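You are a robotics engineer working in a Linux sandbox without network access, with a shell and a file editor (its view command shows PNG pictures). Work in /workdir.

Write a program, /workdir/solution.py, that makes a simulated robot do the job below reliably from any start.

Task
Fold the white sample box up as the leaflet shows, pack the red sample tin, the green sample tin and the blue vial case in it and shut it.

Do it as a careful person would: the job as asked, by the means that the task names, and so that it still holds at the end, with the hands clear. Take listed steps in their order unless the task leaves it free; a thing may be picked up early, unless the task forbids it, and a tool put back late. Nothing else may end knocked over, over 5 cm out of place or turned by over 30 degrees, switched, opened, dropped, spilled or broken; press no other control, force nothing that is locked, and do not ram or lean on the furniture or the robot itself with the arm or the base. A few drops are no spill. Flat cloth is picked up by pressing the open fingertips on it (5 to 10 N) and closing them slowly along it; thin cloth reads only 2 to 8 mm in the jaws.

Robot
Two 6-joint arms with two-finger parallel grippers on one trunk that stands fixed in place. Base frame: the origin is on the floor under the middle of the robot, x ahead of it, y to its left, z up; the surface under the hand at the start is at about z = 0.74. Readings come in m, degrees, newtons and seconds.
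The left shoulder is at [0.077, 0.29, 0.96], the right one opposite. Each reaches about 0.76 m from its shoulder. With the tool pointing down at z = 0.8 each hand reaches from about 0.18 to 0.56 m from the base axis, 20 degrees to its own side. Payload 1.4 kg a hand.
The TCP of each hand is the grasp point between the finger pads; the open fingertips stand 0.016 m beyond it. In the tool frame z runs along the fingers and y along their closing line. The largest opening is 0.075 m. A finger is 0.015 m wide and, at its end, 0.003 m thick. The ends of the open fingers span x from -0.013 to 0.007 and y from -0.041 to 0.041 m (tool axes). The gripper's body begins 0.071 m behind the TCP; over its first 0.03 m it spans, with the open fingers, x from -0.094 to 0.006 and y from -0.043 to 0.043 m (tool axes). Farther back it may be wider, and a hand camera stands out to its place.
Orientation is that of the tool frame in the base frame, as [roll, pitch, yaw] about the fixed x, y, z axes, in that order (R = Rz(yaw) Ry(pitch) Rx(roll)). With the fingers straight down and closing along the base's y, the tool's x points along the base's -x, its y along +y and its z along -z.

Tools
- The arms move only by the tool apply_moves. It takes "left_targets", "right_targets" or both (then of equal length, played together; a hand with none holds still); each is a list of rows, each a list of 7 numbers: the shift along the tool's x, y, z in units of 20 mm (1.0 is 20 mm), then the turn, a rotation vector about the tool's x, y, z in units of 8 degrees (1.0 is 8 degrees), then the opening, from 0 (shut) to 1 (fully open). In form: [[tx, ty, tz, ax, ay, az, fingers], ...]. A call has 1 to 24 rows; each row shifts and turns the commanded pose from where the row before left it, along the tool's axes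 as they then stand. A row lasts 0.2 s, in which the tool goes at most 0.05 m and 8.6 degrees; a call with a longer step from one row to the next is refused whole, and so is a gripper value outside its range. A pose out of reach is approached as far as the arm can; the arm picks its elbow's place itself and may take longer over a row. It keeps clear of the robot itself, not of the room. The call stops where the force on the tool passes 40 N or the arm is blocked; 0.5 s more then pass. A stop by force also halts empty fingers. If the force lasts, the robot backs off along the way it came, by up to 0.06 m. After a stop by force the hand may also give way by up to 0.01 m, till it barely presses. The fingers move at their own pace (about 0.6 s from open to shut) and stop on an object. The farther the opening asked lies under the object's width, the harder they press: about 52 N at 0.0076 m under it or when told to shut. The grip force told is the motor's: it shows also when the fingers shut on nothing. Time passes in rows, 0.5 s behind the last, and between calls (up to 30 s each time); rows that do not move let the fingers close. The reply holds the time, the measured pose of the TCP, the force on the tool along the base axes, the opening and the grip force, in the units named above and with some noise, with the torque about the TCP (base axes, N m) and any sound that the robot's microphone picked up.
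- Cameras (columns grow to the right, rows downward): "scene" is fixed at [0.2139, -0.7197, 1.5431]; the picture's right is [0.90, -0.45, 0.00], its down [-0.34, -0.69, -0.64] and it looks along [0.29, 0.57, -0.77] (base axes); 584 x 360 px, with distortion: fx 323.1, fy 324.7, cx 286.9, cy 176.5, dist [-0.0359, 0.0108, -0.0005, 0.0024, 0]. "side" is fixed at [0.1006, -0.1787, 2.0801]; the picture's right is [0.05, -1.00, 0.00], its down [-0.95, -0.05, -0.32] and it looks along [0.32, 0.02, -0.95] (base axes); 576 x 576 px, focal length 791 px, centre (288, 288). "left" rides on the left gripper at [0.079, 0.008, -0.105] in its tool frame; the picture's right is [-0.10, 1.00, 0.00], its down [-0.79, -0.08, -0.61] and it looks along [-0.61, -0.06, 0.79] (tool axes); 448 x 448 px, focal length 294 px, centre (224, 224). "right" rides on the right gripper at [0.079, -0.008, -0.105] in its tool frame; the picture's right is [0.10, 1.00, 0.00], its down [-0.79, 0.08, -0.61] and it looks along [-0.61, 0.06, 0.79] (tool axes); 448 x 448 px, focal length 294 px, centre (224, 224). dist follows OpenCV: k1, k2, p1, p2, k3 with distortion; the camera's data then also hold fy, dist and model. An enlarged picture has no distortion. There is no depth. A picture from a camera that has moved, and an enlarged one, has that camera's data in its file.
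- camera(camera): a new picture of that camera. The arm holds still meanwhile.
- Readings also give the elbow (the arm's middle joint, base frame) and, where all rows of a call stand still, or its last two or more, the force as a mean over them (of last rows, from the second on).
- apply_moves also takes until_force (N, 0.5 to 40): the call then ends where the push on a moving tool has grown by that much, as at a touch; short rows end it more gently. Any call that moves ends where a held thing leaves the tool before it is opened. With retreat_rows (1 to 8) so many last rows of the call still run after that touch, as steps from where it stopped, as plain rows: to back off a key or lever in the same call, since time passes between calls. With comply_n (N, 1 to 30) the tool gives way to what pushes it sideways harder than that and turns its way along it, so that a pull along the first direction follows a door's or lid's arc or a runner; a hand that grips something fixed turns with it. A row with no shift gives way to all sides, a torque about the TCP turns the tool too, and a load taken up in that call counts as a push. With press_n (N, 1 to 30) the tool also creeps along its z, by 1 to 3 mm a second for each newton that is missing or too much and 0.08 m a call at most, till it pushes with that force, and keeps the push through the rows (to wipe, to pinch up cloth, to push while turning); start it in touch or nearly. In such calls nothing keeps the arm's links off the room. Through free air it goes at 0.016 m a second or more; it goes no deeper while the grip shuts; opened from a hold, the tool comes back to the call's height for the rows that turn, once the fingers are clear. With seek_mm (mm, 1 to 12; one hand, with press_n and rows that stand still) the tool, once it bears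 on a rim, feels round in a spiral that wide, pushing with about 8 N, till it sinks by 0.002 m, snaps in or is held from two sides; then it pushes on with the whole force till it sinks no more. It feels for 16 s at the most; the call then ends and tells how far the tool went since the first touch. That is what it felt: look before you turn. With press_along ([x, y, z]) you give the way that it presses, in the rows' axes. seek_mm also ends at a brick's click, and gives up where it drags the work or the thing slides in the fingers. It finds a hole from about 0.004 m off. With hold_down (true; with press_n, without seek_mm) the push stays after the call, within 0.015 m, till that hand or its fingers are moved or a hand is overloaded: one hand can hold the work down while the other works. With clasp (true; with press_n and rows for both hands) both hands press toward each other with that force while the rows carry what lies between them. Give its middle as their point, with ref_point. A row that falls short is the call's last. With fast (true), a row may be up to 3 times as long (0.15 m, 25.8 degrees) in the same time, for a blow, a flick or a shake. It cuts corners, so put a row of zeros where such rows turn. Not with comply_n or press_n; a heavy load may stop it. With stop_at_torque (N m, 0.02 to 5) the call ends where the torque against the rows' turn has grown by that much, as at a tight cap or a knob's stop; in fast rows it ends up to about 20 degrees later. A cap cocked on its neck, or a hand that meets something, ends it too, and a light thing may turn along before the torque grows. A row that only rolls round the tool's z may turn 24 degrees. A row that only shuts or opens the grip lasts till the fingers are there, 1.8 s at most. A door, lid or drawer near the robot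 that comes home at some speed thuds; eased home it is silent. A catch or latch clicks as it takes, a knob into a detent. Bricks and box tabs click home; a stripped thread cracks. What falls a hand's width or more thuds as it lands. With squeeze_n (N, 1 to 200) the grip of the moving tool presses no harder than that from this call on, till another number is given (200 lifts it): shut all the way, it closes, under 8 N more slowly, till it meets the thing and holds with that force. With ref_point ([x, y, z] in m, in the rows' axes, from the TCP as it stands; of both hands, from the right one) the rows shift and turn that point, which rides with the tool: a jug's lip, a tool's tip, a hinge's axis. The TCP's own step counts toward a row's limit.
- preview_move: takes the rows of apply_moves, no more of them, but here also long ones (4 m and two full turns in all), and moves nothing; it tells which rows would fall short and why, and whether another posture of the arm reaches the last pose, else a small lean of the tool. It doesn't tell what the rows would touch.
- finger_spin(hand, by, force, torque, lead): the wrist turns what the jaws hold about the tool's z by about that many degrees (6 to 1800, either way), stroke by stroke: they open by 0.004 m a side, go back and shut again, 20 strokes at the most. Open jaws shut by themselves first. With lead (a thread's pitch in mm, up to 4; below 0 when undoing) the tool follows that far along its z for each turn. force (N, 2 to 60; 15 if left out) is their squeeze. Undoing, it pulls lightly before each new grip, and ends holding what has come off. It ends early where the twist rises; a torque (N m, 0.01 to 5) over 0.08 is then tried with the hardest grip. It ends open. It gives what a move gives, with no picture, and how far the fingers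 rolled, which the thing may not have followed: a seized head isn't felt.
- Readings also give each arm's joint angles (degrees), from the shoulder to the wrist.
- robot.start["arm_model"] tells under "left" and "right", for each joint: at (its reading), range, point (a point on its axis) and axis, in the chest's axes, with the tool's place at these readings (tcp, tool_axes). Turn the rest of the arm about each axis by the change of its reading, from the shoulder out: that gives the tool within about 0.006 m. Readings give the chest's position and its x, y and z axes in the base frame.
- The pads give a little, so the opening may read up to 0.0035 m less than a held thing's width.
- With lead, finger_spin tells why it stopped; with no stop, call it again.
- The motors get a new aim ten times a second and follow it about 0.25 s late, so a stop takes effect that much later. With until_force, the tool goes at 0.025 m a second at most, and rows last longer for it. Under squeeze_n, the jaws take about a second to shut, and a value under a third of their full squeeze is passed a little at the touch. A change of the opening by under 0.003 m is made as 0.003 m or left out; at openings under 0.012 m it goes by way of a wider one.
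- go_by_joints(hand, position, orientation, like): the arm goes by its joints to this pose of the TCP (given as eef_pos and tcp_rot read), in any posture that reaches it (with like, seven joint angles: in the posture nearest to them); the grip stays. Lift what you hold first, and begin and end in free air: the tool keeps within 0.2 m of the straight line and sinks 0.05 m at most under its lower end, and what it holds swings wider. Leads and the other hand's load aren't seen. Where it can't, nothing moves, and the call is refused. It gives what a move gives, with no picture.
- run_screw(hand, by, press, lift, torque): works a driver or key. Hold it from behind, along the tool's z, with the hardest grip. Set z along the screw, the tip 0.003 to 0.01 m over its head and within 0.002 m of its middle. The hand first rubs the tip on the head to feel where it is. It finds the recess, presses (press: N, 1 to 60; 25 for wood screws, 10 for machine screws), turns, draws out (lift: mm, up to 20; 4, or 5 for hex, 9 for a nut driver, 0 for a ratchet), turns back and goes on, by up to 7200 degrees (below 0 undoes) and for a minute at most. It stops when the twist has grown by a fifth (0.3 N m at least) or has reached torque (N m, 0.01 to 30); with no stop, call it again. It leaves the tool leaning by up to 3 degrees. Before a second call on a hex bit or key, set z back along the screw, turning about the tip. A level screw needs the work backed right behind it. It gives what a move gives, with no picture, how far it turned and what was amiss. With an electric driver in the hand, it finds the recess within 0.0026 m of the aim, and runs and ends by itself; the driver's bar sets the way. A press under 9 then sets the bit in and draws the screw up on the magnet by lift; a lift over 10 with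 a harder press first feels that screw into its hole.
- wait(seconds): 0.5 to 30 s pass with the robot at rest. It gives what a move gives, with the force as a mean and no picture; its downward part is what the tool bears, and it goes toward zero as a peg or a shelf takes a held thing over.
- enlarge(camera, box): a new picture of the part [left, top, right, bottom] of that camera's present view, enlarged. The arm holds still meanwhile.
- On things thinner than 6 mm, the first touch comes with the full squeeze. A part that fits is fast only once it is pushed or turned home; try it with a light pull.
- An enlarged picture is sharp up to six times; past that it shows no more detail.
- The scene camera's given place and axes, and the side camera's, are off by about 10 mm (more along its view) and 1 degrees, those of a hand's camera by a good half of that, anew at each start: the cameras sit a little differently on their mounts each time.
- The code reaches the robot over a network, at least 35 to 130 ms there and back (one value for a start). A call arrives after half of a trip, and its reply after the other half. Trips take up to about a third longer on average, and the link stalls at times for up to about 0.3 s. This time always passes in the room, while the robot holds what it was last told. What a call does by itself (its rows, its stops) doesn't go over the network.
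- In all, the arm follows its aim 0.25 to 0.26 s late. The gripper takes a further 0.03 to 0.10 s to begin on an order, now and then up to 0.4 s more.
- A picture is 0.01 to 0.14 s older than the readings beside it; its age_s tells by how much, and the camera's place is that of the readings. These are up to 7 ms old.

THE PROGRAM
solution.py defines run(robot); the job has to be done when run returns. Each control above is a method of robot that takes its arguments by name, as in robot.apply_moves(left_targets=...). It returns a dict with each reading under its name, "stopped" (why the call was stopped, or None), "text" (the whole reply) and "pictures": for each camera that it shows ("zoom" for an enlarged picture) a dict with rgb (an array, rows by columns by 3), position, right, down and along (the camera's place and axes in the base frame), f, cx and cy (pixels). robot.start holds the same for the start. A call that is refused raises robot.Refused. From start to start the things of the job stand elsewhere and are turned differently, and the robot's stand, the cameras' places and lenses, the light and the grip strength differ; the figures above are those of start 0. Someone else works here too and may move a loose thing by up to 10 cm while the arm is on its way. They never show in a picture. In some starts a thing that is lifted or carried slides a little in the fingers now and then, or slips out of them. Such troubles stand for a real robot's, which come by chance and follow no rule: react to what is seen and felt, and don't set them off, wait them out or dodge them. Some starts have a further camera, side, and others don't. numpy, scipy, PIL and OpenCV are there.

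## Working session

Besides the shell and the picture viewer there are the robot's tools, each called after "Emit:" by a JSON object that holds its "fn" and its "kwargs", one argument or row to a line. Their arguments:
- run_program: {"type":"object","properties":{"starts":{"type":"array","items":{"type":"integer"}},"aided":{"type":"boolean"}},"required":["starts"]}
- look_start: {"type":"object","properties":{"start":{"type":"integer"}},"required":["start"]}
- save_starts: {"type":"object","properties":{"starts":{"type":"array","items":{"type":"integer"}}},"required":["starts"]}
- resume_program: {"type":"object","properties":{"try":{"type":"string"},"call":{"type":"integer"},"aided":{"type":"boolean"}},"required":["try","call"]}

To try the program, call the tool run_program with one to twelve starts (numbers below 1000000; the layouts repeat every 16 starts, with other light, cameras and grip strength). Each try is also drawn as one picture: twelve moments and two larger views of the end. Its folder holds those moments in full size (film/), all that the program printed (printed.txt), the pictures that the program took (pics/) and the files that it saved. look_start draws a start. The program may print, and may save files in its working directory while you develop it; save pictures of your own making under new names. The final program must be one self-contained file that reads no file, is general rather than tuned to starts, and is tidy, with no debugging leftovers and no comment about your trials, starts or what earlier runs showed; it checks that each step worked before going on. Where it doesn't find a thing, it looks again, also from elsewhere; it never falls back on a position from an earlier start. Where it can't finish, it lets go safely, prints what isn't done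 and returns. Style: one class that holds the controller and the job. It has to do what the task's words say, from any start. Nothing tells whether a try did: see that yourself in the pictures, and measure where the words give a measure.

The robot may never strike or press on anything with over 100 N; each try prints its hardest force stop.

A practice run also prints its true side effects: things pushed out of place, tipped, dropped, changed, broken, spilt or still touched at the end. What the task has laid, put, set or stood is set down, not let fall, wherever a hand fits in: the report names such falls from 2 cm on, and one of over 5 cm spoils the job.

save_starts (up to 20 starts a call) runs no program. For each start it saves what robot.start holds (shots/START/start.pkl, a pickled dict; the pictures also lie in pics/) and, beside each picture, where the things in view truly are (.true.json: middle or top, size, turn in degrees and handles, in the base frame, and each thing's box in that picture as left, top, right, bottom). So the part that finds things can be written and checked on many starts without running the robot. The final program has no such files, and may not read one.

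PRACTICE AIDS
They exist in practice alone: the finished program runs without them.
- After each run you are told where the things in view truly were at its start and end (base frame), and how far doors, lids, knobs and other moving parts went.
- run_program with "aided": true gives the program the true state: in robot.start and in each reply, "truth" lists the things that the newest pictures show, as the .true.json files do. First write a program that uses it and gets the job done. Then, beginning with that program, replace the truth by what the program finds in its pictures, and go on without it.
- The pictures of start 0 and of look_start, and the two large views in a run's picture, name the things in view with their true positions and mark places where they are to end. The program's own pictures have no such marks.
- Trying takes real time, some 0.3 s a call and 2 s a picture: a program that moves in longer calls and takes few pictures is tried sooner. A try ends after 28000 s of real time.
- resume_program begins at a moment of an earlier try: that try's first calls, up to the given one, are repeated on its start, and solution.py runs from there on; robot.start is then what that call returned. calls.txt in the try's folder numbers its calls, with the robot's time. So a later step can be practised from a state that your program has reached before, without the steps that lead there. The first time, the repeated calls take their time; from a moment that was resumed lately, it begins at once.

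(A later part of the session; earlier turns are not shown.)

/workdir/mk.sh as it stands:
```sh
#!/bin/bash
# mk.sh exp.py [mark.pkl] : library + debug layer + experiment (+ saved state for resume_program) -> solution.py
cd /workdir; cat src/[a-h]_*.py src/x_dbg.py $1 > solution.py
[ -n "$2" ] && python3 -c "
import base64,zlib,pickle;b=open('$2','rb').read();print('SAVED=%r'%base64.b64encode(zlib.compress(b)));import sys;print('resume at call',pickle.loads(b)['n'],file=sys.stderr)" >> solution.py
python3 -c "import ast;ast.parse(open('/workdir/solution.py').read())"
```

```bash
cd /workdir; cat src/f_items.py src/g_job.py src/x_dbg.py exp/all.py
```

```text
    # ------------------------------------------------------------ the items

    def note_items(self, view, turn, eye):
        """Notes where the items lie that a picture shows; turn and eye are its camera's in the base frame."""
        seen = {}
        for name in ITEMS:
            found = find_item(view, name, turn, eye - self.mean[2] * UP)
            if found and 200 < found.place[0] < 750 and -450 < found.place[1] < 430:
                seen[name] = found
                old = self.items.get(name)
                if old is None or found.misfit < 3 or norm(found.place - old.place) > 60:
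                    self.items[name] = found
        self.trace(LEFT, seen)
        return seen

    def see_items(self):
        view, q = self.snap(LEFT)
        return self.note_items(view, *self.camera_pose(LEFT, q))

    def seek(self, names):
        """Looks for items from one place after another, and lastly with the fixed cameras."""
        for name in names:
            self.items.pop(name, None)
        for vantage in VANTAGES:
            self.travel({LEFT: (*self.to_box(vantage, DOWN), FULL_OPENING)})
            self.see_items()
            if all(name in self.items and self.items[name].misfit < 3 for name in names):
                return True
        for view in self.fixed_views():
            if any(name not in self.items for name in names):
                self.note_items(view, view.turn, view.eye)
        return all(name in self.items for name in names)

    def item_place(self, name):
        """Where an item lies in the box's frame, and its outline there."""
        found = self.items[name]
        place, turn = self.to_box(vec(*found.place[:2], self.mean[2]), rz(found.yaw))
        return place, place[:2] + ITEMS[name].outline @ turn[:2, :2].T

    def in_box(self, name):
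        return self.folds['front'] > 60 and (np.abs(self.item_place(name)[0][:2]) < 80).all()

    def packed(self, name):
        """Whether an item lies flat on the box's floor, clear of where the wings and the flap come down."""
        outline, found = self.item_place(name)[1], self.items[name]
        return (np.abs(outline + (0, 2)) < (72, 64)).all() and found.misfit < 3 and found.place[2] < 11

    def clearance(self, name, points):
        """How far points in the box's frame stay from the other items."""
        outlines = [self.item_place(other)[1].astype(np.float32) for other in self.items if other != name]
        return min((-cv2.pointPolygonTest(outline, tuple(map(float, point[:2])), True) for outline in outlines for point in points),
                   default=99)

    def grasp_for(self, name):
        """The best place, turn and opening for taking an item from straight above; None if it is too far for that."""
        item, place, best = ITEMS[name], self.item_place(name)[0], (-np.inf, None)
        if item.outline is RIM:
            yaws = np.arange(-90, 91, 15)
        else:
            yaws = (self.items[name].yaw - self.mean[3]) % 180 + vec(0, -180)
        for yaw in yaws:
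            for opening in (FULL_OPENING, item.width + 12):
                fingers = np.array([place + rz(yaw) @ vec(x, side * (opening / 2 + y), 0)
                                    for side in (1, -1) for x in (-7, 20) for y in (0, 9)])
                room = self.clearance(name, fingers)
                if self.in_box(name):
                    room = min(room, (vec(85, 75) - 10 - np.abs(fingers[:, :2])).min())
                merit = min(room, 8) + opening / 30 - abs(yaw + self.mean[3]) / 60
                if merit > best[0] and self.leeway(LEFT, (place, tool(yaw)), (place + 70 * UP, tool(yaw))) > 3:
                    best = merit, (place + (1 + CARD * self.in_box(name)) * UP, tool(yaw), opening)
        return best[1]

    def touch_for(self, name):
        """The place, turn and opening for setting the fingertips on the top of an item, however far it lies."""
        place, way = self.item_place(name)[0] + ITEM_HEIGHT * UP, self.items[name].place[:2] - SHOULDER
        toward = np.degrees(np.arctan2(way[1], way[0])) - self.mean[3]
        turns = [tool(toward + 75, lean, toward) for lean in range(10, 61, 5)]
        return place, next((turn for turn in turns if self.leeway(LEFT, (place, turn), (place + 65 * UP, turn)) > 5), turns[-1]), 0

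    def hover(self, name):
        """Brings the open hand over an item and looks, till the item lies where it was believed to."""
        for _ in range(5):
            if name not in self.items and not self.seek([name]):
                break
            before = self.items[name]
            place, turn, _ = self.grasp_for(name) or self.touch_for(name)
            self.travel({LEFT: (place + 65 * UP, turn, FULL_OPENING)})
            found = self.see_items().get(name)
            if found is None:
                del self.items[name]
                continue
            self.items[name] = found
            turned = 0 if ITEMS[name].outline is RIM else abs((found.yaw - before.yaw + 90) % 180 - 90)
            if norm((found.place - before.place)[:2]) < (22 if found.misfit < 3 else 6) and turned < 25:
                return
        raise Mishap(f'the {name} is not found')

    def waiting_spot(self, name, poses, sliding=False):
        """A spot (base frame) within reach that is clear of the other items and of the box at these poses."""
        start, (radius, reach) = self.items[name].place[:2], (25, 460) if ITEMS[name].outline is RIM else (40, 420)

        def merit(spot):
            way = np.linspace(start, spot, 12)[1:] if sliding else spot[None]
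            room = self.clearance(name, self.to_box(flat(way, TABLE), DOWN)[0]) - radius
            cost = norm(spot - start) / 60 if sliding else spot[0] / 60 - spot[1] / 30
            return 3 * min(room - 22, 0) + 3 * min(self.room_left(spot, poses) - radius, 0) - cost

        return max((vec(x, y) for x in np.arange(max(self.edge + 14 + radius, 280), 600, 8) for y in range(WAITING_ROW, 120, -15)
                    if norm(vec(x, y) - SHOULDER) < reach), key=merit)

    def room_left(self, point, poses):
        """How far a point (base frame) stays from the room that the box takes up at these poses."""
        room = ROOM if self.folds['front'] < 60 else np.minimum(ROOM, np.float32((180, 130)))
        return min(-cv2.pointPolygonTest(room, tuple(map(float, (point - pose[:2]) @ rz(pose[2])[:2, :2])), True) for pose in poses)

    def draw_near(self, name, poses):
        """Slides an item that is too far to be grasped to a waiting spot, under the shut fingertips."""
        place, turn, _ = self.touch_for(name)
        spot = self.waiting_spot(name, poses, sliding=True)
        goal = self.to_box(vec(*spot, self.mean[2] + ITEM_HEIGHT), DOWN)[0]
        along = (goal - place) / norm(goal - place)
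        self.move({LEFT: [(place + 40 * UP, turn, 0), place + 20 * UP, *landing(place, push(z=-10))]}, step=12)
        self.trace(LEFT, 'on item')
        self.move({LEFT: [(None, None, None, push(*(4 * along[:2]), -10)), goal]}, step=14, rest=1)
        self.trace(LEFT, 'drawn')
        reached = self.tip(LEFT)[0]
        self.move({LEFT: [(vec(*reached[:2], ITEM_HEIGHT), None, None, push(z=-5))]})
        self.lift_off(LEFT)
        self.items[name].place = self.to_base(reached, DOWN)[0] * (1, 1, 0)

    def pick(self, name):
        """Takes the item under the open hand and lifts it just clear of the others."""
        place, turn, opening = self.grasp_for(name)
        self.move({LEFT: [(place + 45 * UP, turn, opening), place + 25 * UP, *landing(place, push(z=-3))]}, step=12, rest=1)
        self.clench(LEFT, 0, 40)
        self.trace(LEFT, 'picked')
        if not self.has(name):
            self.move({LEFT: [(None, None, opening), (), ()]}, squeeze_n=200)
            self.lift_off(LEFT)
            return False
        self.held = name
        self.move({LEFT: [(None, None, None, push()), place + 28 * UP]}, step=12)
        return True

    def has(self, name):
        return abs(self.width(LEFT) - ITEMS[name].width + 1) < 6 and self.grip(LEFT) > 10

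    def set_down(self, place, turn):
        """Lowers the held item till it stands, lets go of it and raises the hand; False if it has slipped out."""
        name, kept = self.held, self.has(self.held)
        if kept:
            self.move({LEFT: [(place + 26 * UP, turn), place + 16 * UP, *landing(place, push(z=-3))]}, step=10, rest=1)
            self.trace(LEFT, 'set down')
            kept = self.has(name)
        self.held = None
        place, turn = self.aim(LEFT)[:2]
        self.move({LEFT: [(None, None, ITEMS[name].width + 9, push()), (), (), place + 14 * UP, place + 32 * UP,
                          (vec(*place[:2], 72), None)]}, step=14, squeeze_n=200)
        self.move({LEFT: [(None, None, FULL_OPENING)]}, rest=2)
        self.items[name].place = self.to_base(place, turn)[0] * (1, 1, 0)
        if name not in self.see_items():
            del self.items[name]
        return kept

    def clear_away(self, name, poses):
        """Sees to it that an item lies out of the way of the box at these poses."""
        def clear():
            return min(self.room_left(point, poses) for point in self.items[name].place[:2]
                       + ITEMS[name].outline @ rz(self.items[name].yaw)[:2, :2].T) > 0

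        if name in self.items and clear():
            return True
        self.hover(name)
        if clear():
            return True
        if self.grasp_for(name) is None:
            self.draw_near(name, poses)
            self.hover(name)
        elif self.pick(name):
            goal, turn = self.to_box(vec(*self.waiting_spot(name, poses), self.mean[2] + 1), DOWN)
            self.move({LEFT: [(goal + 28 * UP, turn)]}, rest=1)
            self.set_down(goal, turn)
        return name in self.items and clear()

    def pack(self, name):
        """Sets an item down on its spot in the box."""
        item = ITEMS[name]
        self.hover(name)
        if self.packed(name) and norm(self.item_place(name)[0][:2] - item.spot) < 12:
            return True
        if self.grasp_for(name) is None:
            self.draw_near(name, [self.mean[[0, 1, 3]]])
            self.hover(name)
        if self.grasp_for(name) is None or not self.pick(name):
            return False
        start, spot = self.aim(LEFT)[0], vec(*item.spot, CARD + 1)
        yaw = max((90, -90), key=lambda yaw: self.leeway(LEFT, (spot, tool(yaw))))
        turn, halfway = tool(yaw), tool((yaw + rotvec(self.aim(LEFT)[1] @ DOWN)[2]) / 2)
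        before = vec(spot[0], 145, 28) if start[1] > 145 else start
        self.move({LEFT: [(before, halfway), vec(*before[:2], 61), (vec(*spot[:2], 61), turn)]}, rest=2)
        if self.has(name):
            fit, arm = self.look(LEFT), self.arms[LEFT]
            if not fit.good:
                raise Mishap('the box is not where it was')
            found = find_item(fit.view, name, DOWN @ arm.mount.turn, DOWN @ (arm.eye - TIP))
            self.trace(LEFT, {name: found})
            if found and found.misfit < 3:
                spot = spot - turn @ DOWN @ vec(np.clip(found.place[0], -15, 15), 0, 0)
            self.move({LEFT: [vec(*spot[:2], 58)]})
        kept = self.set_down(spot, turn)
        return kept and name in self.items and self.packed(name)

    # ------------------------------------------------------------ the job

    def fixed_views(self):
        return [make_view(self.call('camera', camera=name)['pictures'][name])
                for name in ('side', 'scene') if name in self.cameras]

    def survey(self):
        """Finds the flat blank and the table's edge, and calibrates both hands on the blank."""
        views = self.fixed_views()
        finds = [(view, *find_blank(view)) for view in views]
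        finds = [(view, pose) for view, score, pose in finds if score > .5]
        if not finds:
            self.park(RIGHT)
            self.park(LEFT)
            return False
        self.mean[[0, 1, 3]] = finds[0][1]
        self.cov[:4], self.cov[:, :4] = 0, 0
        self.cov[:4, :4] = np.diag(vec(*[12 if len(finds) > 1 else 25] * 2, 2, 1.5) ** 2)
        margin = max(find_table_edge(*found) for found in finds) if len(finds) == 1 else find_table_edge(*finds[0])
        self.park(LEFT)
        for hand, shoulder, spot, turn in ((RIGHT, SHOULDER * (1, -1), (-20, -40, 90), tool(0)),
                                           (LEFT, SHOULDER, (-30, 130, 120), tool(0, 25, -70))):
            place = self.to_base(vec(*spot), turn)[0]
            place[:2] = shoulder + (place[:2] - shoulder) * min(1, 450 / norm(place[:2] - shoulder))
            self.travel({hand: (*self.to_box(place, turn), FULL_OPENING)}, rest=3)
            if not self.look(hand).good:
                return False
            if hand == RIGHT:
                self.park(RIGHT)
        self.edge = min(self.mean[0] - margin, 320)
        return True

    def plan_route(self):
        """Which side wall is raised first and where that is done, where the second is, and where the rest is folded."""
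        x, y, yaw = self.mean[[0, 1, 3]]
        self.edge = min(self.edge, *(item.place[0] - 30 for item in self.items.values()))
        straight, bench = vec(max(402, self.edge + 92), -58, 0), vec(max(386, self.edge + 86), -8, 0)
        if y < -142:    # on its way to the left the blank has to pass in front of the leaflet
            x, y = min(x, FREE_DEPTH - (SAMPLES[:, 1:3] @ rz(yaw)[0, :2]).max()), -130
        first = 'near side' if yaw > 3 and x > 395 else 'far side'
        return first, vec(min(x, straight[0] + 5), y, yaw), straight, bench

    def recover(self):
        """After a mishap: sets down what is held, raises both hands and takes their true poses as the commanded ones."""
        for hand in self.arms:
            if hand == LEFT and self.held:
                continue
            for rows in ([(None, None, min(self.width(hand) + 15, FULL_OPENING), push()), (), ()],
                         [self.aim(hand)[0] + np.clip(95 - self.tip(hand)[0][2], 10, 80) * UP]):
                with suppress(Mishap):
                    self.move({hand: rows}, squeeze_n=200)
            self.arms[hand].holds = None
            self.take_over(hand)
        if self.held:
            place, turn = self.aim(LEFT)[:2]
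            with suppress(Mishap):
                self.set_down(vec(*place[:2], 2), turn)
            self.held = None
            self.take_over(LEFT)
        self.loosen_box(8, 3)

    def attempt(self, what, step, *arguments, tries=4):
        """Does a step, and does it again till its own check shows that it has worked."""
        trouble = 'its check failed'
        for _ in range(tries):
            try:
                self.trace(None, what)
                if step(*arguments):
                    return
            except Mishap as mishap:
                trouble = mishap
                self.trace(None, f'MISHAP {mishap}')
                self.recover()
        raise Unfinished(f'could not {what}: {trouble}')

    def steps(self):
        """The job's steps in their order: what each is, its method and its arguments."""
        yield 'find the blank', self.survey
        yield 'find the items', self.seek, list(ITEMS)
        first, stage, straight, bench = self.plan_route()
        second = 'far side' if first == 'near side' else 'near side'
        drawn = vec(stage[0], self.mean[1], stage[2])
        route = [*np.linspace(self.mean[[0, 1, 3]], drawn, 4)[1:], *np.linspace(drawn, stage, 4), *np.linspace(stage, straight, 8), bench]
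        for name in sorted(ITEMS, key=lambda name: norm(self.items[name].place[:2] - SHOULDER)):
            yield f'move the {name} out of the way', self.clear_away, name, route
        yield 'draw the blank near', self.slide, drawn[:2]
        yield 'slide the blank to the left', self.slide, stage[:2]
        yield f'raise the {first}', self.sweep, first
        yield 'set the box straight', self.carry, first, straight
        for name in (second, 'near wing', 'far wing', 'flap', 'inner'):
            yield f'break the crease of the {name}', self.pinch, name
        for name in (second, first):
            yield f'raise the {name}', self.sweep, name
        yield 'slide the box toward the left hand', self.slide, bench[:2]
        for end in ('back', 'front'):
            for which in ('far', 'near'):
                yield f'fold in the {which} {end} ear', self.fold_ear, which, end
        yield 'roll the front wall over the ears', self.roll_front
        for name in ('near wing', 'far wing', 'flap'):
            yield f'fold the {name}', self.sweep, name
        yield 'raise the lid', self.raise_lid
        for name in ITEMS:
            yield f'pack the {name}', self.pack, name
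        yield 'shut the lid', self.shut_lid

    def work(self):
        try:
            for hand in self.arms:
                self.take_over(hand)
            for what, step, *arguments in self.steps():
                self.attempt(what, step, *arguments)
            print('The box is folded, packed and shut.')
        except (Unfinished, self.robot.Refused) as trouble:
            print(f'Not done: {trouble}; the steps after that were left out.')
        with suppress(Mishap, self.robot.Refused):
            self.recover()


np.set_printoptions(precision=1, suppress=True, linewidth=200)
TRUE_NAMES = {'right side': 'near side', 'left side': 'far side', 'right back ear': 'near back ear', 'left back ear': 'far back ear',
  'right front ear': 'near front ear', 'left front ear': 'far front ear', 'front wall': 'front', 'wall top': 'top', 'inner wall': 'inner',
  'back wall': 'back', 'lid': 'lid', 'right lid wing': 'near wing', 'left lid wing': 'far wing', 'lid flap': 'flap'}
def log(*a):
    with open('dbg.txt', 'a') as f: print(*a, file=f)
def short(n): return ''.join(w[0] for w in n.split()) if ' ' in n else n
class Dbg(BoxJob):
    n = 0; truth = None
    def call(s, control, **k):
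        r = BoxJob.call(s, control, **k); s.n += 1; s.truth = r.get('truth', s.truth)
        if 'left_eef_pos' in r:
            for l in r['text'].split('\n'):
                if l.strip() and not l.startswith(('time_s', 'left_', 'right_', 'chest', 'left joints', 'right joints')): log('   MSG', s.n, l[:200])
            if control == 'apply_moves':
                with open('joints.txt', 'a') as f:
                    for h, a in s.arms.items():
                        if h+'_targets' in k: print(s.n, int(h == RIGHT), *np.round(np.r_[a.q, s.read_joints(h)-a.q, a.drag, a.strain, a.trim], 3), file=f)
        return r
    def mark(s, tag):
        import pickle
        d = {k: v for k, v in s.__dict__.items() if k not in ('robot', 'state', 'v0')}
        d['pics0'] = {c: {k: (np.zeros(np.shape(v), np.uint8) if k == 'rgb' else v) for k, v in p.items()} for c, p in getattr(s, 'pics0', None).items()}
        d['state0'] = {k: v for k, v in s.state.items() if k != 'pictures'}
        pickle.dump(d, open(f'mark_{tag}.pkl', 'wb')); log(f'MARK {tag} call {s.n} t={s.state["time_s"]:.0f}')
    @classmethod
    def make(c, robot):
        if 'SAVED' not in globals():
            s = c(robot); s.pics0 = robot.start['pictures']; return s
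        import pickle, base64, zlib
        s = c.__new__(c); s.__dict__.update(pickle.loads(zlib.decompress(base64.b64decode(SAVED)))); s.robot = robot; s.state = robot.start
        for a in s.arms.values(): a.trim = getattr(a, 'trim', np.zeros(6))
        if 'left_eef_pos' not in s.state: s.call('wait', seconds=.5)
        return s
    def tfolds(s):
        return {TRUE_NAMES.get(t['name'][17:], t['name'][17:]): t['now'] for t in s.truth or [] if 'now' in t and t['name'].startswith('white sample box')}
    def tbox(s):
        for t in s.truth or []:
            if t['name'] == 'white sample box': return vec(t['centre'][0]*1000, t['centre'][1]*1000, t['centre'][2]*1000-1.5, (t['yaw'] % 360)-180, t['tilt'])
    def from_truth(s):
        s.truth = s.truth or s.robot.start['truth']; b = s.tbox(); s.mean[[0, 1, 3]] = b[[0, 1, 3]]; s.folds.update(s.tfolds())
        s.cov[:4, :] = 0; s.cov[:, :4] = 0; s.cov[:4, :4] = np.diag(vec(1, 1, .5, .5)**2)
    def ang(s):
        b = s.tbox(); o = ' '.join(f'{short(k)}={v:.0f}' for k, v in sorted(s.tfolds().items()) if abs(v) > .7 and (abs(v-89.6) > 1.5 or k in ('lid', 'back', 'flap')))
        return o + ('' if b is None else f' | d {b[:4]-s.mean[:4]} t{b[4]:.0f}'.replace('  ', ' '))
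    def say(s, h, tag=''):
        p, R = s.tip(h); a = s.aim(h)
        log(s.n, tag, h[0], p, 'e', p-a[0], 'r', rotvec(R@a[1].T), 'F', vec(*s.state[h+'_wrist_force'])@s.box_frame()[1], 'w', round(s.state[h+'_width']*1000, 1), 'g', round(s.state[h+'_grip_force']), s.ang())
    def look(s, h, loose=None, guesses=({},)):
        import pickle
        pickle.dump((h, loose, guesses, {k: v for k, v in s.__dict__.items() if k in ('mean', 'cov', 'folds', 'arms')}, {k: v for k, v in s.state.items() if k != 'pictures'}), open(f'look{s.n+1:03d}.pkl', 'wb'))
        p0, R0 = s.tip(h); f = BoxJob.look(s, h, loose, guesses)
        if f is None: log(s.n, 'look', h, 'no eye'); return f
        p, R = s.tip(h)
        log(s.n, 'look', h[0], 'ok' if f.good else 'BAD', len(f.fitting), '-', len(f.missing), 'dp', p-p0, 'dr', rotvec(R@R0.T), ' '.join(f'{short(k)}={s.folds[k]:.0f}{support(f, k)}' for k in loose or {}))
        im = cv2.resize(np.ascontiguousarray(f.view.rgb[..., ::-1]), None, fx=2, fy=2, interpolation=cv2.INTER_CUBIC)
        for pts, col, r in ((f.found.expected, (0, 0, 255), 6), (f.found.pixels, (0, 255, 0), 4)):
            for u in pts: cv2.circle(im, tuple(int(round(a)) for a in ((u+.5)*2-.5)*4), r, col, -1, cv2.LINE_AA, 2)
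        cv2.imwrite(f'fit{s.n:03d}.jpg', im)
        return f
    def zoom(s, cam, p=(0, 0, 20), size=330):
        v = make_view(s.pics0[cam]) if not hasattr(s, 'v0') or cam not in s.v0 else s.v0[cam]
        s.v0 = {**getattr(s, 'v0', {}), cam: v}
        c = (s.to_base(vec(*p), np.eye(3))[0]-v.eye)@v.turn; uv = project(v, c); r = size/2*v.focal[0]/c[2]; uv = np.clip(uv, r, v.size-r)
        return s.call('enlarge', camera=cam, box=[int(uv[0]-r), int(uv[1]-r), int(uv[0]+r), int(uv[1]+r)])
    def titem(s, n):
        for t in s.truth or []:
            if t['name'] == n: return vec(t['centre'][0]*1000, t['centre'][1]*1000, t['centre'][2]*1000-750.5, t['yaw'], t['tilt'])
    def trace(s, h, tag):
        if h is None:
            log('==', s.n, f't={s.state["time_s"]:.0f}', tag, s.ang())
            if tag.startswith('MISHAP'): print(' ', s.n, s.last, tag[:150])
            elif tag == getattr(s, 'last', None): print(' ', s.n, 'again:', tag)
            else: s.last = tag
        elif isinstance(tag, dict):
            log(s.n, 'items', *(f'{n[0]} {f.place} y{f.yaw%180:.0f} m{f.misfit:.1f} T{s.titem(n)};' for n, f in tag.items() if f))
        else: s.say(h, tag)
    def go(s, until=None):
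        try:
            if not hasattr(s, 'todo'):
                for h in s.arms: s.take_over(h)
                g = s.steps()
                for _ in range(2):
                    what, step, *a = next(g); s.attempt(what, step, *a)
                s.todo = [(k+2, what, step.__name__, a) for k, (what, step, *a) in enumerate(g)]
                log('edge', s.edge, 'route', s.plan_route())
            while s.todo and s.todo[0][0] != until:
                k, what, step, a = s.todo[0]; s.mark(k); s.last = None
                s.attempt(what, getattr(s, step), *a); s.todo.pop(0)
            s.mark(until or 'end')
            print('DONE', f't={s.state["time_s"]:.0f}', s.ang())
        except (Unfinished, s.robot.Refused) as trouble:
            print('FAILED', s.n, getattr(s, 'todo', [[0]])[0][0], trouble, s.ang())
        if until is None:
            with suppress(Mishap, s.robot.Refused): s.recover()


def run(robot):
    Dbg.make(robot).go()
```

```bash
cd /workdir; cat src/b_vision.py; cat dry.py; cat ed.py
```

```text
# ---------------------------------------------------------------- pictures

def make_view(picture):
    rgb = np.asarray(picture['rgb'])
    gray = cv2.GaussianBlur(rgb.astype(np.float32).mean(2), (0, 0), .7)
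    white = np.percentile(gray, 96)
    dark = cv2.morphologyEx((gray < .33 * white).astype(np.uint8), cv2.MORPH_OPEN, np.ones((9, 9), np.uint8))
    return Record(rgb=rgb, gray=gray, white=white, dark=cv2.dilate(dark, np.ones((7, 7), np.uint8)),
                  size=vec(*gray.shape[::-1]), eye=np.array(picture['position']) * 1000,
                  turn=Rotation.from_matrix(np.array([picture[k] for k in ('right', 'down', 'along')]).T).as_matrix(),
                  focal=vec(picture['f'], picture.get('fy', picture['f'])),
                  centre=vec(picture['cx'], picture['cy']) - .5, dist=picture.get('dist'))


def project(view, points):
    """Pixels of points that are given in the camera's frame."""
    flat = points[..., :2] / np.maximum(points[..., 2:], 1)
    if view.dist is not None:
        k1, k2, p1, p2, k3 = view.dist
        x, y = flat[..., 0], flat[..., 1]
        r = np.minimum(x * x + y * y, 2)
        scale = 1 + r * (k1 + r * (k2 + r * k3))
        flat = np.stack([x * scale + 2 * p1 * x * y + p2 * (r + 2 * x * x),
                         y * scale + p1 * (r + 2 * y * y) + 2 * p2 * x * y], -1)
    return flat * view.focal + view.centre


def sample(image, pixels, order=1):
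    return map_coordinates(image, [pixels[..., 1], pixels[..., 0]], order=order, mode='nearest')


def find_eye(view, mount, opening):
    """The hand camera's true place in the tool's frame, from where it sees the open fingertips."""
    tips = vec((4.5, -opening / 2 - 2, 15), (4.5, opening / 2 + 2, 15))
    expected = project(view, (tips - mount.eye) @ mount.turn)
    across = (expected[1] - expected[0]) / norm(expected[1] - expected[0])
    down, grid, rays = vec(-across[1], across[0]), np.arange(-45, 45, .25), []
    for pixel in expected:
        patch = sample(view.rgb.astype(np.float32).mean(2),
                       pixel + grid[None, :, None] * across + grid[:, None, None] * down, 3)
        dark, light = np.percentile(patch[-80:], 8), np.median(patch[:200])
        count, labels, stats, _ = cv2.connectedComponentsWithStats((patch < (dark + light) / 2).astype(np.uint8))
        fingers = [i for i in range(1, count) if stats[i, 1] > 0 and stats[i, 1] + stats[i, 3] == len(grid)]
        if not fingers or light < 2.2 * dark:
            return None
        finger = max(fingers, key=lambda i: stats[i, 4])
        top = stats[finger, 1]
        column = np.nonzero(labels[top:top + 4] == finger)[1].mean()
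        ray = mount.turn @ np.r_[(pixel + (grid[0] + column / 4) * across + grid[top] * down - view.centre) / view.focal, 1]
        rays.append(np.eye(3) - np.outer(ray, ray) / (ray @ ray))
    eye = np.linalg.solve(sum(rays), sum(ray @ tip for ray, tip in zip(rays, tips)))
    return eye if norm(rays[0] @ (eye - tips[0])) < .9 and norm(eye - mount.eye) < 24 else None


def edge_points(frames, eye, index, face=None):
    """Edge samples on the card's face that looks at the eye: points, tangents, inward normals, face, face normals."""
    samples = SAMPLES[index]
    panel = samples[:, 0].astype(int)
    turns, shifts = (np.array([frames[name][i] for name in NAMES])[panel] for i in (0, 1))
    points, tangents, inward = (turns[..., 0] * samples[:, i, None] + turns[..., 1] * samples[:, i + 1, None]
                                for i in (1, 3, 5))
    normals = turns[..., 2]
    points = points + shifts + CARD / 2 * normals
    if face is None:
        face = np.sign(((eye - points) * normals).sum(1))
    return points + CARD / 2 * face[:, None] * normals, tangents, inward, face, normals


def hidden(frames, eye, points, owner):
    covered = np.zeros(len(points), bool)
    for k, name in enumerate(NAMES):
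        turn, shift = frames[name]
        origin, local = (eye - shift) @ turn - (0, 0, CARD / 2), (points - shift) @ turn - (0, 0, CARD / 2)
        behind = np.flatnonzero((local[:, 2] * origin[2] < 0) & (owner != k))
        local = local[behind]
        crossing = local + (origin - local) * (local[:, 2] / (local[:, 2] - origin[2]))[:, None]
        covered[behind[inside(HULLS[name], crossing[:, :2])]] = True
    return covered


def match_edges(view, folds, turn, eye, reach):
    """Finds the picture's edge beside each edge sample that a camera (turn, eye in the box's frame) should see."""
    frames = panel_frames(folds)
    index = np.flatnonzero(np.array([folds.get(name, 90) > 55 for name in NAMES])[SAMPLES[:, 7].astype(int)])
    points, tangents, inward, face, normals = edge_points(frames, eye, index)
    local, rays = (points - eye) @ turn, eye - points
    pixels = project(view, local)
    shown = ((local[:, 2] > 30) & (pixels > 3).all(1) & (pixels < view.size - 4).all(1)
             & (np.abs((rays * normals).sum(1)) > .12 * np.linalg.norm(rays, axis=1)))
    shown &= (SAMPLES[index, 7] == 0) | (face < 0)
    shown[shown] = ~hidden(frames, eye, points[shown], SAMPLES[index[shown], 0])
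    raised = np.abs(normals[shown, 2:]) < .8     # such a panel may be in the shade, and darker than what lies behind it
    index, tangents, inward, face, pixels, local = (a[shown] for a in (index, tangents, inward, face, pixels, local))
    along = project(view, local + tangents @ turn) - pixels
    along /= np.linalg.norm(along, axis=1)[:, None] + 1e-9
    outward = along[:, ::-1] * (1, -1)
    outward *= -np.sign(((project(view, local + inward @ turn) - pixels) * outward).sum(1))[:, None]
    steps = np.arange(-reach - 3, reach + 3.1)
    line = pixels[:, None] + steps[:, None] * outward[:, None]
    profile = sum(sample(view.gray, line + side * along[:, None]) for side in (-1.5, 0, 1.5)) / 3 / view.white
    fall = profile[:, :-2] - profile[:, 2:]
    fall = np.maximum(fall, -.5 * fall * raised)
    middle, line, steps = fall[:, 2:-2], line[:, 3:-3], steps[3:-3]
    peaks = ((middle >= fall[:, 1:-3]) & (middle > fall[:, 3:-1]) & (middle > .05) & (profile[:, :-6] > .45 - .17 * raised)
             & (sample(view.dark, line, 0) == 0) & (line > 2).all(2) & (line < view.size - 3).all(2))
    score = np.where(peaks, np.minimum(middle, .15) * np.exp(-.7 * (steps / reach) ** 2), 0)
    rows, best = np.arange(len(index)), score.argmax(1)
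    before, peak, after = (fall[rows, best + i] for i in (1, 2, 3))
    offset = steps[best] + np.clip(.5 * (before - after) / np.minimum(before - 2 * peak + after, -1e-6), -.5, .5)
    hit = score[rows, best] > 0
    return Record(index=index[hit], face=face[hit], normal=outward[hit], pixels=(pixels + offset[:, None] * outward)[hit],
                  shown=index[(sample(view.dark, pixels, 0) == 0) & (profile[:, reach] > .33)], expected=pixels)


def fit_edges(view, model, reaches, x):
    """Fits model(x) = (folds, camera turn, eye) to a picture; x has a standard normal prior."""
    size = len(x)
    for reach in reaches:
        folds, turn, eye = model(x)
        found = match_edges(view, folds, turn, eye, reach)

        def misfit(at):
            folds, turn, eye = model(at)
            points = edge_points(panel_frames(folds), eye, found.index, found.face)[0]
            return ((project(view, (points - eye) @ turn) - found.pixels) * found.normal).sum(1)

        error, step = misfit(x), np.zeros(size)
        jacobian = np.array([(misfit(x + nudge * 1e-3) - error) * 1e3 for nudge in np.eye(size)]).T
        for scale in np.geomspace(reach, max(reach / 5, .7), 6):
            weight = 1 / (1 + ((error + jacobian @ step) / scale) ** 2) ** 2 / max(1.5, reach / 2) ** 2
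            information = jacobian.T @ (jacobian * weight[:, None]) + np.eye(size)
            step = -np.linalg.solve(information, jacobian.T @ (weight * error) + x)
        x = x + step
    fitting = found.index[np.abs(error + jacobian @ step) < 1.2]
    missing = np.setdiff1d(found.shown, fitting)
    return Record(x=x, cov=np.linalg.inv(information), fitting=fitting, missing=missing, found=found, folds=model(x)[0],
                  score=len(fitting) - .25 * len(missing) - 1.5 * x @ x)


def support(fit, name):
    """How many of a panel's edge samples a fit found in the picture, and how many it missed."""
    return tuple(int((SAMPLES[index, 0] == NAMES.index(name)).sum()) for index in (fit.fitting, fit.missing))


def own_shape(view, eye, turn, opening):
    """Where a hand's camera (eye and turn in the tool's frame) sees its own fingers, generously."""
    points = [(5, side * (opening / 2 + out), z) for side, out, z in ((1, 6, 20), (1, 36, -45), (-1, 36, -45), (-1, 6, 20))]
    outline = project(view, (np.array(points) - eye) @ turn)
    mask = cv2.fillConvexPoly(np.zeros_like(view.dark), outline.astype(np.int32), 1)
    mask[int(outline[:, 1].max()) - 15:] = 1
    return mask


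# ---------------------------------------------------------------- the bench and the items

TABLE = 740.
CELL = 4.
BENCH_X, BENCH_Y = np.arange(100, 800, CELL), np.arange(-780, 440, CELL)
RIM = np.array([(24.5 * cos(angle), 24.5 * sin(angle)) for angle in range(0, 360, 15)])
CASE = np.array(mirrored([(36, -21), (37.5, -19.5), (37.5, 19.5), (36, 21)]))
# Each item's colour channel, outline, width in the jaws, lowest coloured height, and its spot in the box.
ITEMS = {'red sample tin': Record(channel=0, outline=RIM, width=49, foot=12, spot=(-30, 27)),
         'green sample tin': Record(channel=1, outline=RIM, width=49, foot=12, spot=(-30, -34)),
         'blue vial case': Record(channel=2, outline=CASE, width=42, foot=1, spot=(34, 8))}
ITEM_HEIGHT = 21.


def flat(points, height=0.):
    return np.c_[points, np.full(len(points), height)]


def plan_view(view):
    """The picture's colours laid out on the table's plane (rows along x, columns along y), and where it shows that."""
    points = np.stack([*np.meshgrid(BENCH_X, BENCH_Y, indexing='ij'), np.full((len(BENCH_X), len(BENCH_Y)), TABLE)], -1)
    local = (points - view.eye) @ view.turn
    pixels = project(view, local)
    shown = (local[..., 2] > 50) & (pixels > 0).all(2) & (pixels < view.size - 1).all(2)
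    return cv2.remap(cv2.GaussianBlur(view.rgb.astype(np.float32), (0, 0), .7), pixels.astype(np.float32), None, 1), shown


def find_blank(view):
    """The flat blank's x, y and yaw in the base frame, and how much of its outline shows there."""
    colours, shown = plan_view(view)
    shade = np.log(colours.mean(2) + 8)
    slopes = np.dstack([cv2.Sobel(shade, -1, 0, 1, ksize=5), cv2.Sobel(shade, -1, 1, 0, ksize=5)]) / 48
    slopes *= (cv2.erode(shown.astype(np.uint8), np.ones((7, 7))) / np.hypot(np.linalg.norm(slopes, axis=2), .12))[..., None]
    points = SAMPLES[SAMPLES[:, 7] == 0]
    outer = ~np.any([inside(hull, points[:, 1:3] - 8 * points[:, 5:7]) for hull in HULLS.values()], 0)
    best, half = (0, None), 88
    padded = cv2.copyMakeBorder(slopes.astype(np.float32), half, half, half, half, cv2.BORDER_CONSTANT)
    for yaw in np.arange(-60, 60.1, 1.5):
        turn, pattern = rz(yaw)[:2, :2], np.zeros((2 * half + 1, 2 * half + 1, 2), np.float32)
        np.add.at(pattern, tuple(np.round(points[outer, 1:3] @ turn.T / CELL + half).astype(int).T), points[outer, 5:7] @ turn.T)
        _, score, _, (column, row) = cv2.minMaxLoc(cv2.matchTemplate(padded, pattern, cv2.TM_CCORR) / outer.sum())
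        best = max(best, (score, (BENCH_X[row], BENCH_Y[column], yaw)), key=lambda entry: entry[0])
    return best


def find_table_edge(view, blank):
    """How far the table's near edge lies before the blank's middle: the first long step in colour along y."""
    colours, shown = plan_view(view)
    shade = np.log(colours + 8)
    offsets = np.stack(np.meshgrid(BENCH_X[1:-1] - blank[0], BENCH_Y - blank[1], indexing='ij'), -1)
    across, along = np.moveaxis(offsets @ rz(blank[2])[:2, :2], 2, 0)
    usable = shown[2:] & shown[:-2] & (offsets[..., 0] < -60) & ((np.abs(across) > 150) | (np.abs(along + 70) > 270))
    steps, rows = usable & (np.abs(shade[2:] - shade[:-2]).mean(2) > .12), np.arange(len(usable))[:, None]
    lines = [np.clip(rows + np.round(tilt * offsets[..., 1] / CELL).astype(int), 0, rows[-1]) for tilt in np.linspace(-.04, .04, 9)]
    shares = np.max([np.take_along_axis(steps, line, 0).sum(1) for line in lines], 0) / np.maximum(usable.sum(1), 150)
    return blank[0] - BENCH_X[np.flatnonzero(shares >= .55 * shares.max())[-1]]


def find_item(view, name, turn, eye):
    """An item's place, yaw and misfit (mm) in a frame whose z = 0 it lies on; turn and eye are the camera's there."""
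    item, colours = ITEMS[name], cv2.GaussianBlur(view.rgb.astype(np.float32), (0, 0), .8)
    own = colours[..., item.channel]
    mask = ((own - np.delete(colours, item.channel, 2).max(2)) / (own + 25) > .17).astype(np.uint8)
    corners = np.vstack([flat(item.outline, item.foot), flat(item.outline, ITEM_HEIGHT)])
    ways, best = RIM / 24.5, None

    def outline(x):
        return project(view, (corners @ rz(x[3]).T + x[:3] - eye) @ turn)

    for contour in cv2.findContours(cv2.morphologyEx(mask, cv2.MORPH_OPEN, np.ones((2, 2)), anchor=(0, 0)) & mask,
                                    cv2.RETR_EXTERNAL, cv2.CHAIN_APPROX_NONE)[0]:
        hull = cv2.convexHull(contour)[:, 0].astype(np.float32)
        ray = turn @ np.r_[((hull.min(0) + hull.max(0)) / 2 - view.centre) / view.focal, 1]
        depth = (ITEM_HEIGHT * .75 - eye[2]) / min(ray[2], -1e-3)
        start, scale = np.r_[(eye + ray * depth)[:2], 0, 0], depth / view.focal[0]
        share = cv2.contourArea(hull) / max(cv2.contourArea(cv2.convexHull(outline(start).astype(np.float32))), 1)
        if not (.3 < share < 2.5 and depth < 1800 and len(contour) > 14):
            continue
        reach = (hull @ ways.T).max(0) + .3
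        for yaw in (0,) if item.outline is RIM else (0, 60, 120):
            fit = least_squares(lambda x: np.r_[((outline(x) @ ways.T).max(0) - reach) * scale, x[2] / 2.5, (x[3] - yaw) / 100],
                                start + (0, 0, 0, yaw), max_nfev=25)
            misfit = norm(fit.fun) / np.sqrt(len(ways))
            if best is None or misfit < best.misfit:
                best = Record(place=fit.x[:3] if misfit < 3 else start[:3], yaw=fit.x[3], misfit=misfit)
    return best
"dry run of the whole job with perfect kinematics: least joint margin, wrist distance and wrist x for each step"
exec(open('/workdir/off.py').read())
EDGE={0:312,2:312,7:312,8:312,1:262,3:262,4:262,5:262,11:262,14:262}
class Dry(BoxJob):
    def __init__(s,n):
        st=pickle.load(open(f'shots/{n}/start.pkl','rb')); BoxJob.__init__(s,Record(start=st,Refused=KeyError)); s.n=n; s.T={}
        for f in glob.glob(f'shots/{n}/pics/*.true.json'):
            j=json.load(open(f)); j=j if isinstance(j,list) else j.get('things',j)
            for t in j: s.T.setdefault(t['name'],t)
        s.true={k:Record(place=vec(*s.T[k]['centre'][:2],0)*1000,yaw=s.T[k]['yaw'],misfit=0) for k in ITEMS}; s.edge=EDGE.get(n%16,212); s.reset()
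    def find_mount(s,h,v): BoxJob.find_mount(s,h,v); s.arms[h].eye=s.arms[h].mount.eye
    def reset(s): s.low=(99,); s.gap=999; s.wx=999; s.rows=0; s.notes=''
    def call(s,c,**k):
        s.rows+=len(k.get('left_targets',k.get('right_targets',[])))+3+k.get('seconds',0)*5
        return {'stopped':None,'text':'click click'}
    def read_joints(s,h): return getattr(s.arms[h],'q',s.arms[h].chain.at)
    def read_pose(s,h): return forward(s.arms[h].chain,s.read_joints(h))[:2]
    def width(s,h): return ITEMS[s.held].width if s.held and h==LEFT else 46
    def has(s,n): return True
    def grip(s,h): return 20
    def trace(s,h,t):
        if str(t).startswith('bite') and ' 54 0' not in t: s.notes+=' '+t
    def fixed_views(s): return []
    def command_for(s,arm,place,turn,load):
        s.at=(place.round(),arm.q.round()); r=BoxJob.command_for(s,arm,place,turn,load); q=arm.q; c=arm.chain
        m=np.r_[np.minimum(q-c.range[0],c.range[1]-q),(q[2]-25)/2]; h='L' if arm is s.arms[LEFT] else 'R'
        if m.min()<s.low[0]: s.low=(m.min(),h+str(m.argmin()),place.round())
        W=[forward(a.chain,a.q)[3][4] for a in s.arms.values()]; s.gap=min(s.gap,norm(W[0]-W[1])); s.wx=min(s.wx,forward(c,q)[3][4][0])
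        return r
    def look(s,h,loose=None,guesses=({},)):
        s.folds.update(guesses[0])
        for k in loose or {}:
            if 'ear' in k and s.folds[k]>60: s.folds[k]=max(s.folds[k],90)
        return Record(good=True,view=None)
    def see_items(s):
        for k in ITEMS: s.items.setdefault(k,s.true[k])
        return dict(s.items)
    def set_down(s,place,turn):
        n=s.held; r=BoxJob.set_down(s,place,turn); s.items[n].yaw=np.degrees(np.arctan2(-turn[1,0],-turn[0,0]))+s.mean[3]; s.notes+=f' put {s.items[n].place[:2].round()}'; return r
    def draw_near(s,n,p):
        a=s.items[n].place[:2]; t=s.touch_for(n)[1]; BoxJob.draw_near(s,n,p); s.notes+=f' draw {a}->{s.items[n].place[:2].round()} lean {np.degrees(np.arccos(-t[2,2])):.0f}'
    def survey(s):
        b=s.T['white sample box']; pose=(b['centre'][0]*1000,b['centre'][1]*1000,b['yaw']%360-180)
        s.fixed_views=lambda:[None]; globals()['find_blank']=lambda v:(1,pose); globals()['find_table_edge']=lambda v,p:p[0]-s.edge
        return BoxJob.survey(s)
find_item=lambda *a:None
for n in map(int,sys.argv[2:]):
    s=Dry(n); tot=0; print('== layout',n,LAY[n][:2]*1000,np.degrees(LAY[n][2]).round(),'edge',s.edge)
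    for what,step,*a in s.steps():
        s.reset()
        try: ok=step(*a); ok=ok or step(*a)
        except Mishap as m: ok=f'{m} {s.at} {s.mean[:4]}'
        tot+=s.rows*.2
        if what.startswith(('slide','draw')): s.notes+=f' {a[0]}'
        if s.rows and (ok is not True and ok is not np.True_ or s.low[0]<float(sys.argv[1]) or s.gap<105 or s.wx<215 or 'bite' in s.notes): print(f'  {what[:34]:34s} {ok} low {s.low[0]:.0f} {s.low[1:]} gap {s.gap:.0f} wx {s.wx:.0f} {s.rows*.2:.0f}s{s.notes}'.replace('array',''))
    print('  total',round(tot))
def sub(f,a,b,n=1):
    f='/workdir/'+f; s=open(f).read(); assert s.count(a)>=1,(f,a); assert n==0 or s.count(a)==1,('twice',f,a); open(f,'w').write(s.replace(a,b))
def between(f,a,b,new):
    f='/workdir/'+f; s=open(f).read(); i=s.index(a); j=s.index(b,i) if b else len(s); open(f,'w').write(s[:i]+new+s[j:])
```

```bash
cd /workdir; ./mk.sh exp/all.py runs/066_start15/mark_26.pkl; ls runs | tail -8; tail -5 runs/066_start15/dbg.txt | cut -c1-200
```

```text
063_start15
064_start15
065_start15
065_start3
066_start15
067_start0
067_start13
067_start8
310 lifted r [   1.5 -182.7  189.1] e [1.3 2.  0.9] r [0.5 0.2 0.2] F [-4.5 -2.4 -3.8] w 2.7 g 22 back=50 flap=49 inner=91 lid=11 nbe=92 top=88 | d [ 7.6 7.7 -2.8 1.5] t0
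313 look r ok 159 - 40 dp [-0.4  1.7  0.9] dr [ 0.4 -0.  -0. ] back=17(24, 0) lid=-0(0, 0) flap=61(40, 2)
316 peak r [ -2.1 -21.9 162.2] e [-2.1 -1.4 -3.1] r [-0.3  1.1  0.2] F [-0.  -1.7  1.9] w 0.0 g 35 back=90 flap=60 inner=91 lid=28 nw=92 top=88 | d [ 7.4 7.8 -3.  1.4] t0
320 look l ok 136 - 83 dp [-0.8  0.1  0.5] dr [-0.  -0.  -0.2] back=43(5, 0) lid=12(0, 0)
MARK 26 call 320 t=630resume at call 320
```

Emit:
{"fn": "resume_program", "kwargs": {
  "try": "066_start15",
  "call": 320,
  "aided": true
}}

```text
start 15: the program ran to its end; ended at 767 s after 69 calls; force stops 0; side effects: none; picture: runs/068_start15/film.png
truly, at the start (base frame, m): white sample box middle [0.353, -0.045, 0.741], turned -172.0 degrees; red sample tin middle [0.588, 0.24, 0.75], turned 145.0 degrees; white sample box inside top [0.353, -0.047, 0.743], turned -172.0 degrees; green sample tin middle [0.267, 0.242, 0.75], turned -108.0 degrees; blue vial case middle [0.358, 0.295, 0.75], turned -3.0 degrees; white sample box right side middle [0.243, -0.061, 0.741], turned to 0.0 degrees (shut 90.0, open 0.0); white sample box right front ear middle [0.228, 0.045, 0.741], turned to -0.0 degrees (shut 90.0, open 0.0); white sample box front wall middle [0.338, 0.06, 0.741], turned to -0.0 degrees (shut 90.0, open 0.0); white sample box wall top middle [0.334, 0.088, 0.741], turned to -0.0 degrees (shut 90.0, open 0.0); white sample box inner wall middle [0.33, 0.115, 0.741], turned to 0.0 degrees (shut 90.0, open 0.0); white sample box right back ear middle [0.258, -0.166, 0.741], turned to 0.0 degrees (shut 90.0, open 0.0); white sample box back wall middle [0.368, -0.15, 0.741], turned to -0.0 degrees (shut 90.0, open 0.0); white sample box left side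 middle [0.463, -0.029, 0.741], turned to 0.0 degrees (shut 90.0, open 0.0); white sample box left front ear middle [0.447, 0.077, 0.741], turned to -0.0 degrees (shut 90.0, open 0.0); white sample box left back ear middle [0.478, -0.134, 0.741], turned to 0.0 degrees (shut 90.0, open 0.0); white sample box right lid wing middle [0.283, -0.268, 0.741], turned to 0.0 degrees (shut 90.0, open 0.0)
truly, at the end (base frame, m): white sample box middle [0.393, -0.023, 0.741], turned 178.0 degrees; red sample tin middle [0.364, 0.006, 0.753], turned 55.0 degrees; white sample box inside top [0.393, -0.024, 0.743], turned 178.0 degrees; green sample tin middle [0.362, -0.055, 0.753], turned 161.0 degrees; blue vial case middle [0.428, -0.01, 0.753], turned -91.0 degrees; white sample box wall top middle [0.396, 0.056, 0.791], turned to 87.8 degrees (shut 90.0, open 0.0); white sample box front wall middle [0.396, 0.059, 0.766], turned to 89.4 degrees (shut 90.0, open 0.0); white sample box lid flap middle [0.395, 0.048, 0.772], turned to 87.4 degrees (shut 90.0, open 0.0); white sample box inner wall middle [0.396, 0.052, 0.767], turned to 91.4 degrees (shut 90.0, open 0.0); white sample box lid middle [0.393, -0.03, 0.791], turned to 92.1 degrees (shut 90.0, open 0.0); white sample box right lid wing middle [0.31, -0.024, 0.772], turned to 88.1 degrees (shut 90.0, open 0.0); white sample box left lid wing middle [0.474, -0.029, 0.772], turned to 94.2 degrees (shut 90.0, open 0.0); white sample box right side middle [0.307, -0.02, 0.766], turned to 89.9 degrees (shut 90.0, open 0.0); white sample box left side middle [0.48, -0.025, 0.766], turned to 89.2 degrees (shut 90.0, open 0.0); white sample box back wall middle [0.39, -0.105, 0.766], turned to 87.4 degrees (shut 90.0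, open 0.0); white sample box left back ear middle [0.45, -0.103, 0.766], turned to 89.4 degrees (shut 90.0, open 0.0)
truly, parts that move: white sample box right side turns from 90 (shut) to 0 (open) degrees: 0 at the start, 0 to 90 on the way, 89.9 at the end; white sample box right front ear turns from 90 (shut) to 0 (open) degrees: -0 at the start, -0 to 89.6 on the way, 89.6 at the end; white sample box front wall turns from 90 (shut) to 0 (open) degrees: -0 at the start, -0 to 89.4 on the way, 89.4 at the end; white sample box wall top turns from 90 (shut) to 0 (open) degrees: -0 at the start, -0 to 88.3 on the way, 87.8 at the end; white sample box inner wall turns from 90 (shut) to 0 (open) degrees: 0 at the start, 0 to 91.4 on the way, 91.4 at the end; white sample box right back ear turns from 90 (shut) to 0 (open) degrees: 0 at the start, 0 to 92.6 on the way, 89.5 at the end; white sample box back wall turns from 90 (shut) to 0 (open) degrees: -0 at the start, -0.1 to 90.5 on the way, 87.4 at the end; white sample box left side turns from 90 (shut) to 0 (open) degrees: 0 at the start, 0 to 89.3 on the way, 89.2 at the end
DONE t=760 back=87 fw=94 flap=87 inner=91 lid=92 top=88 | d [ 5.3 7.7 -3.2 0.9] t0
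```

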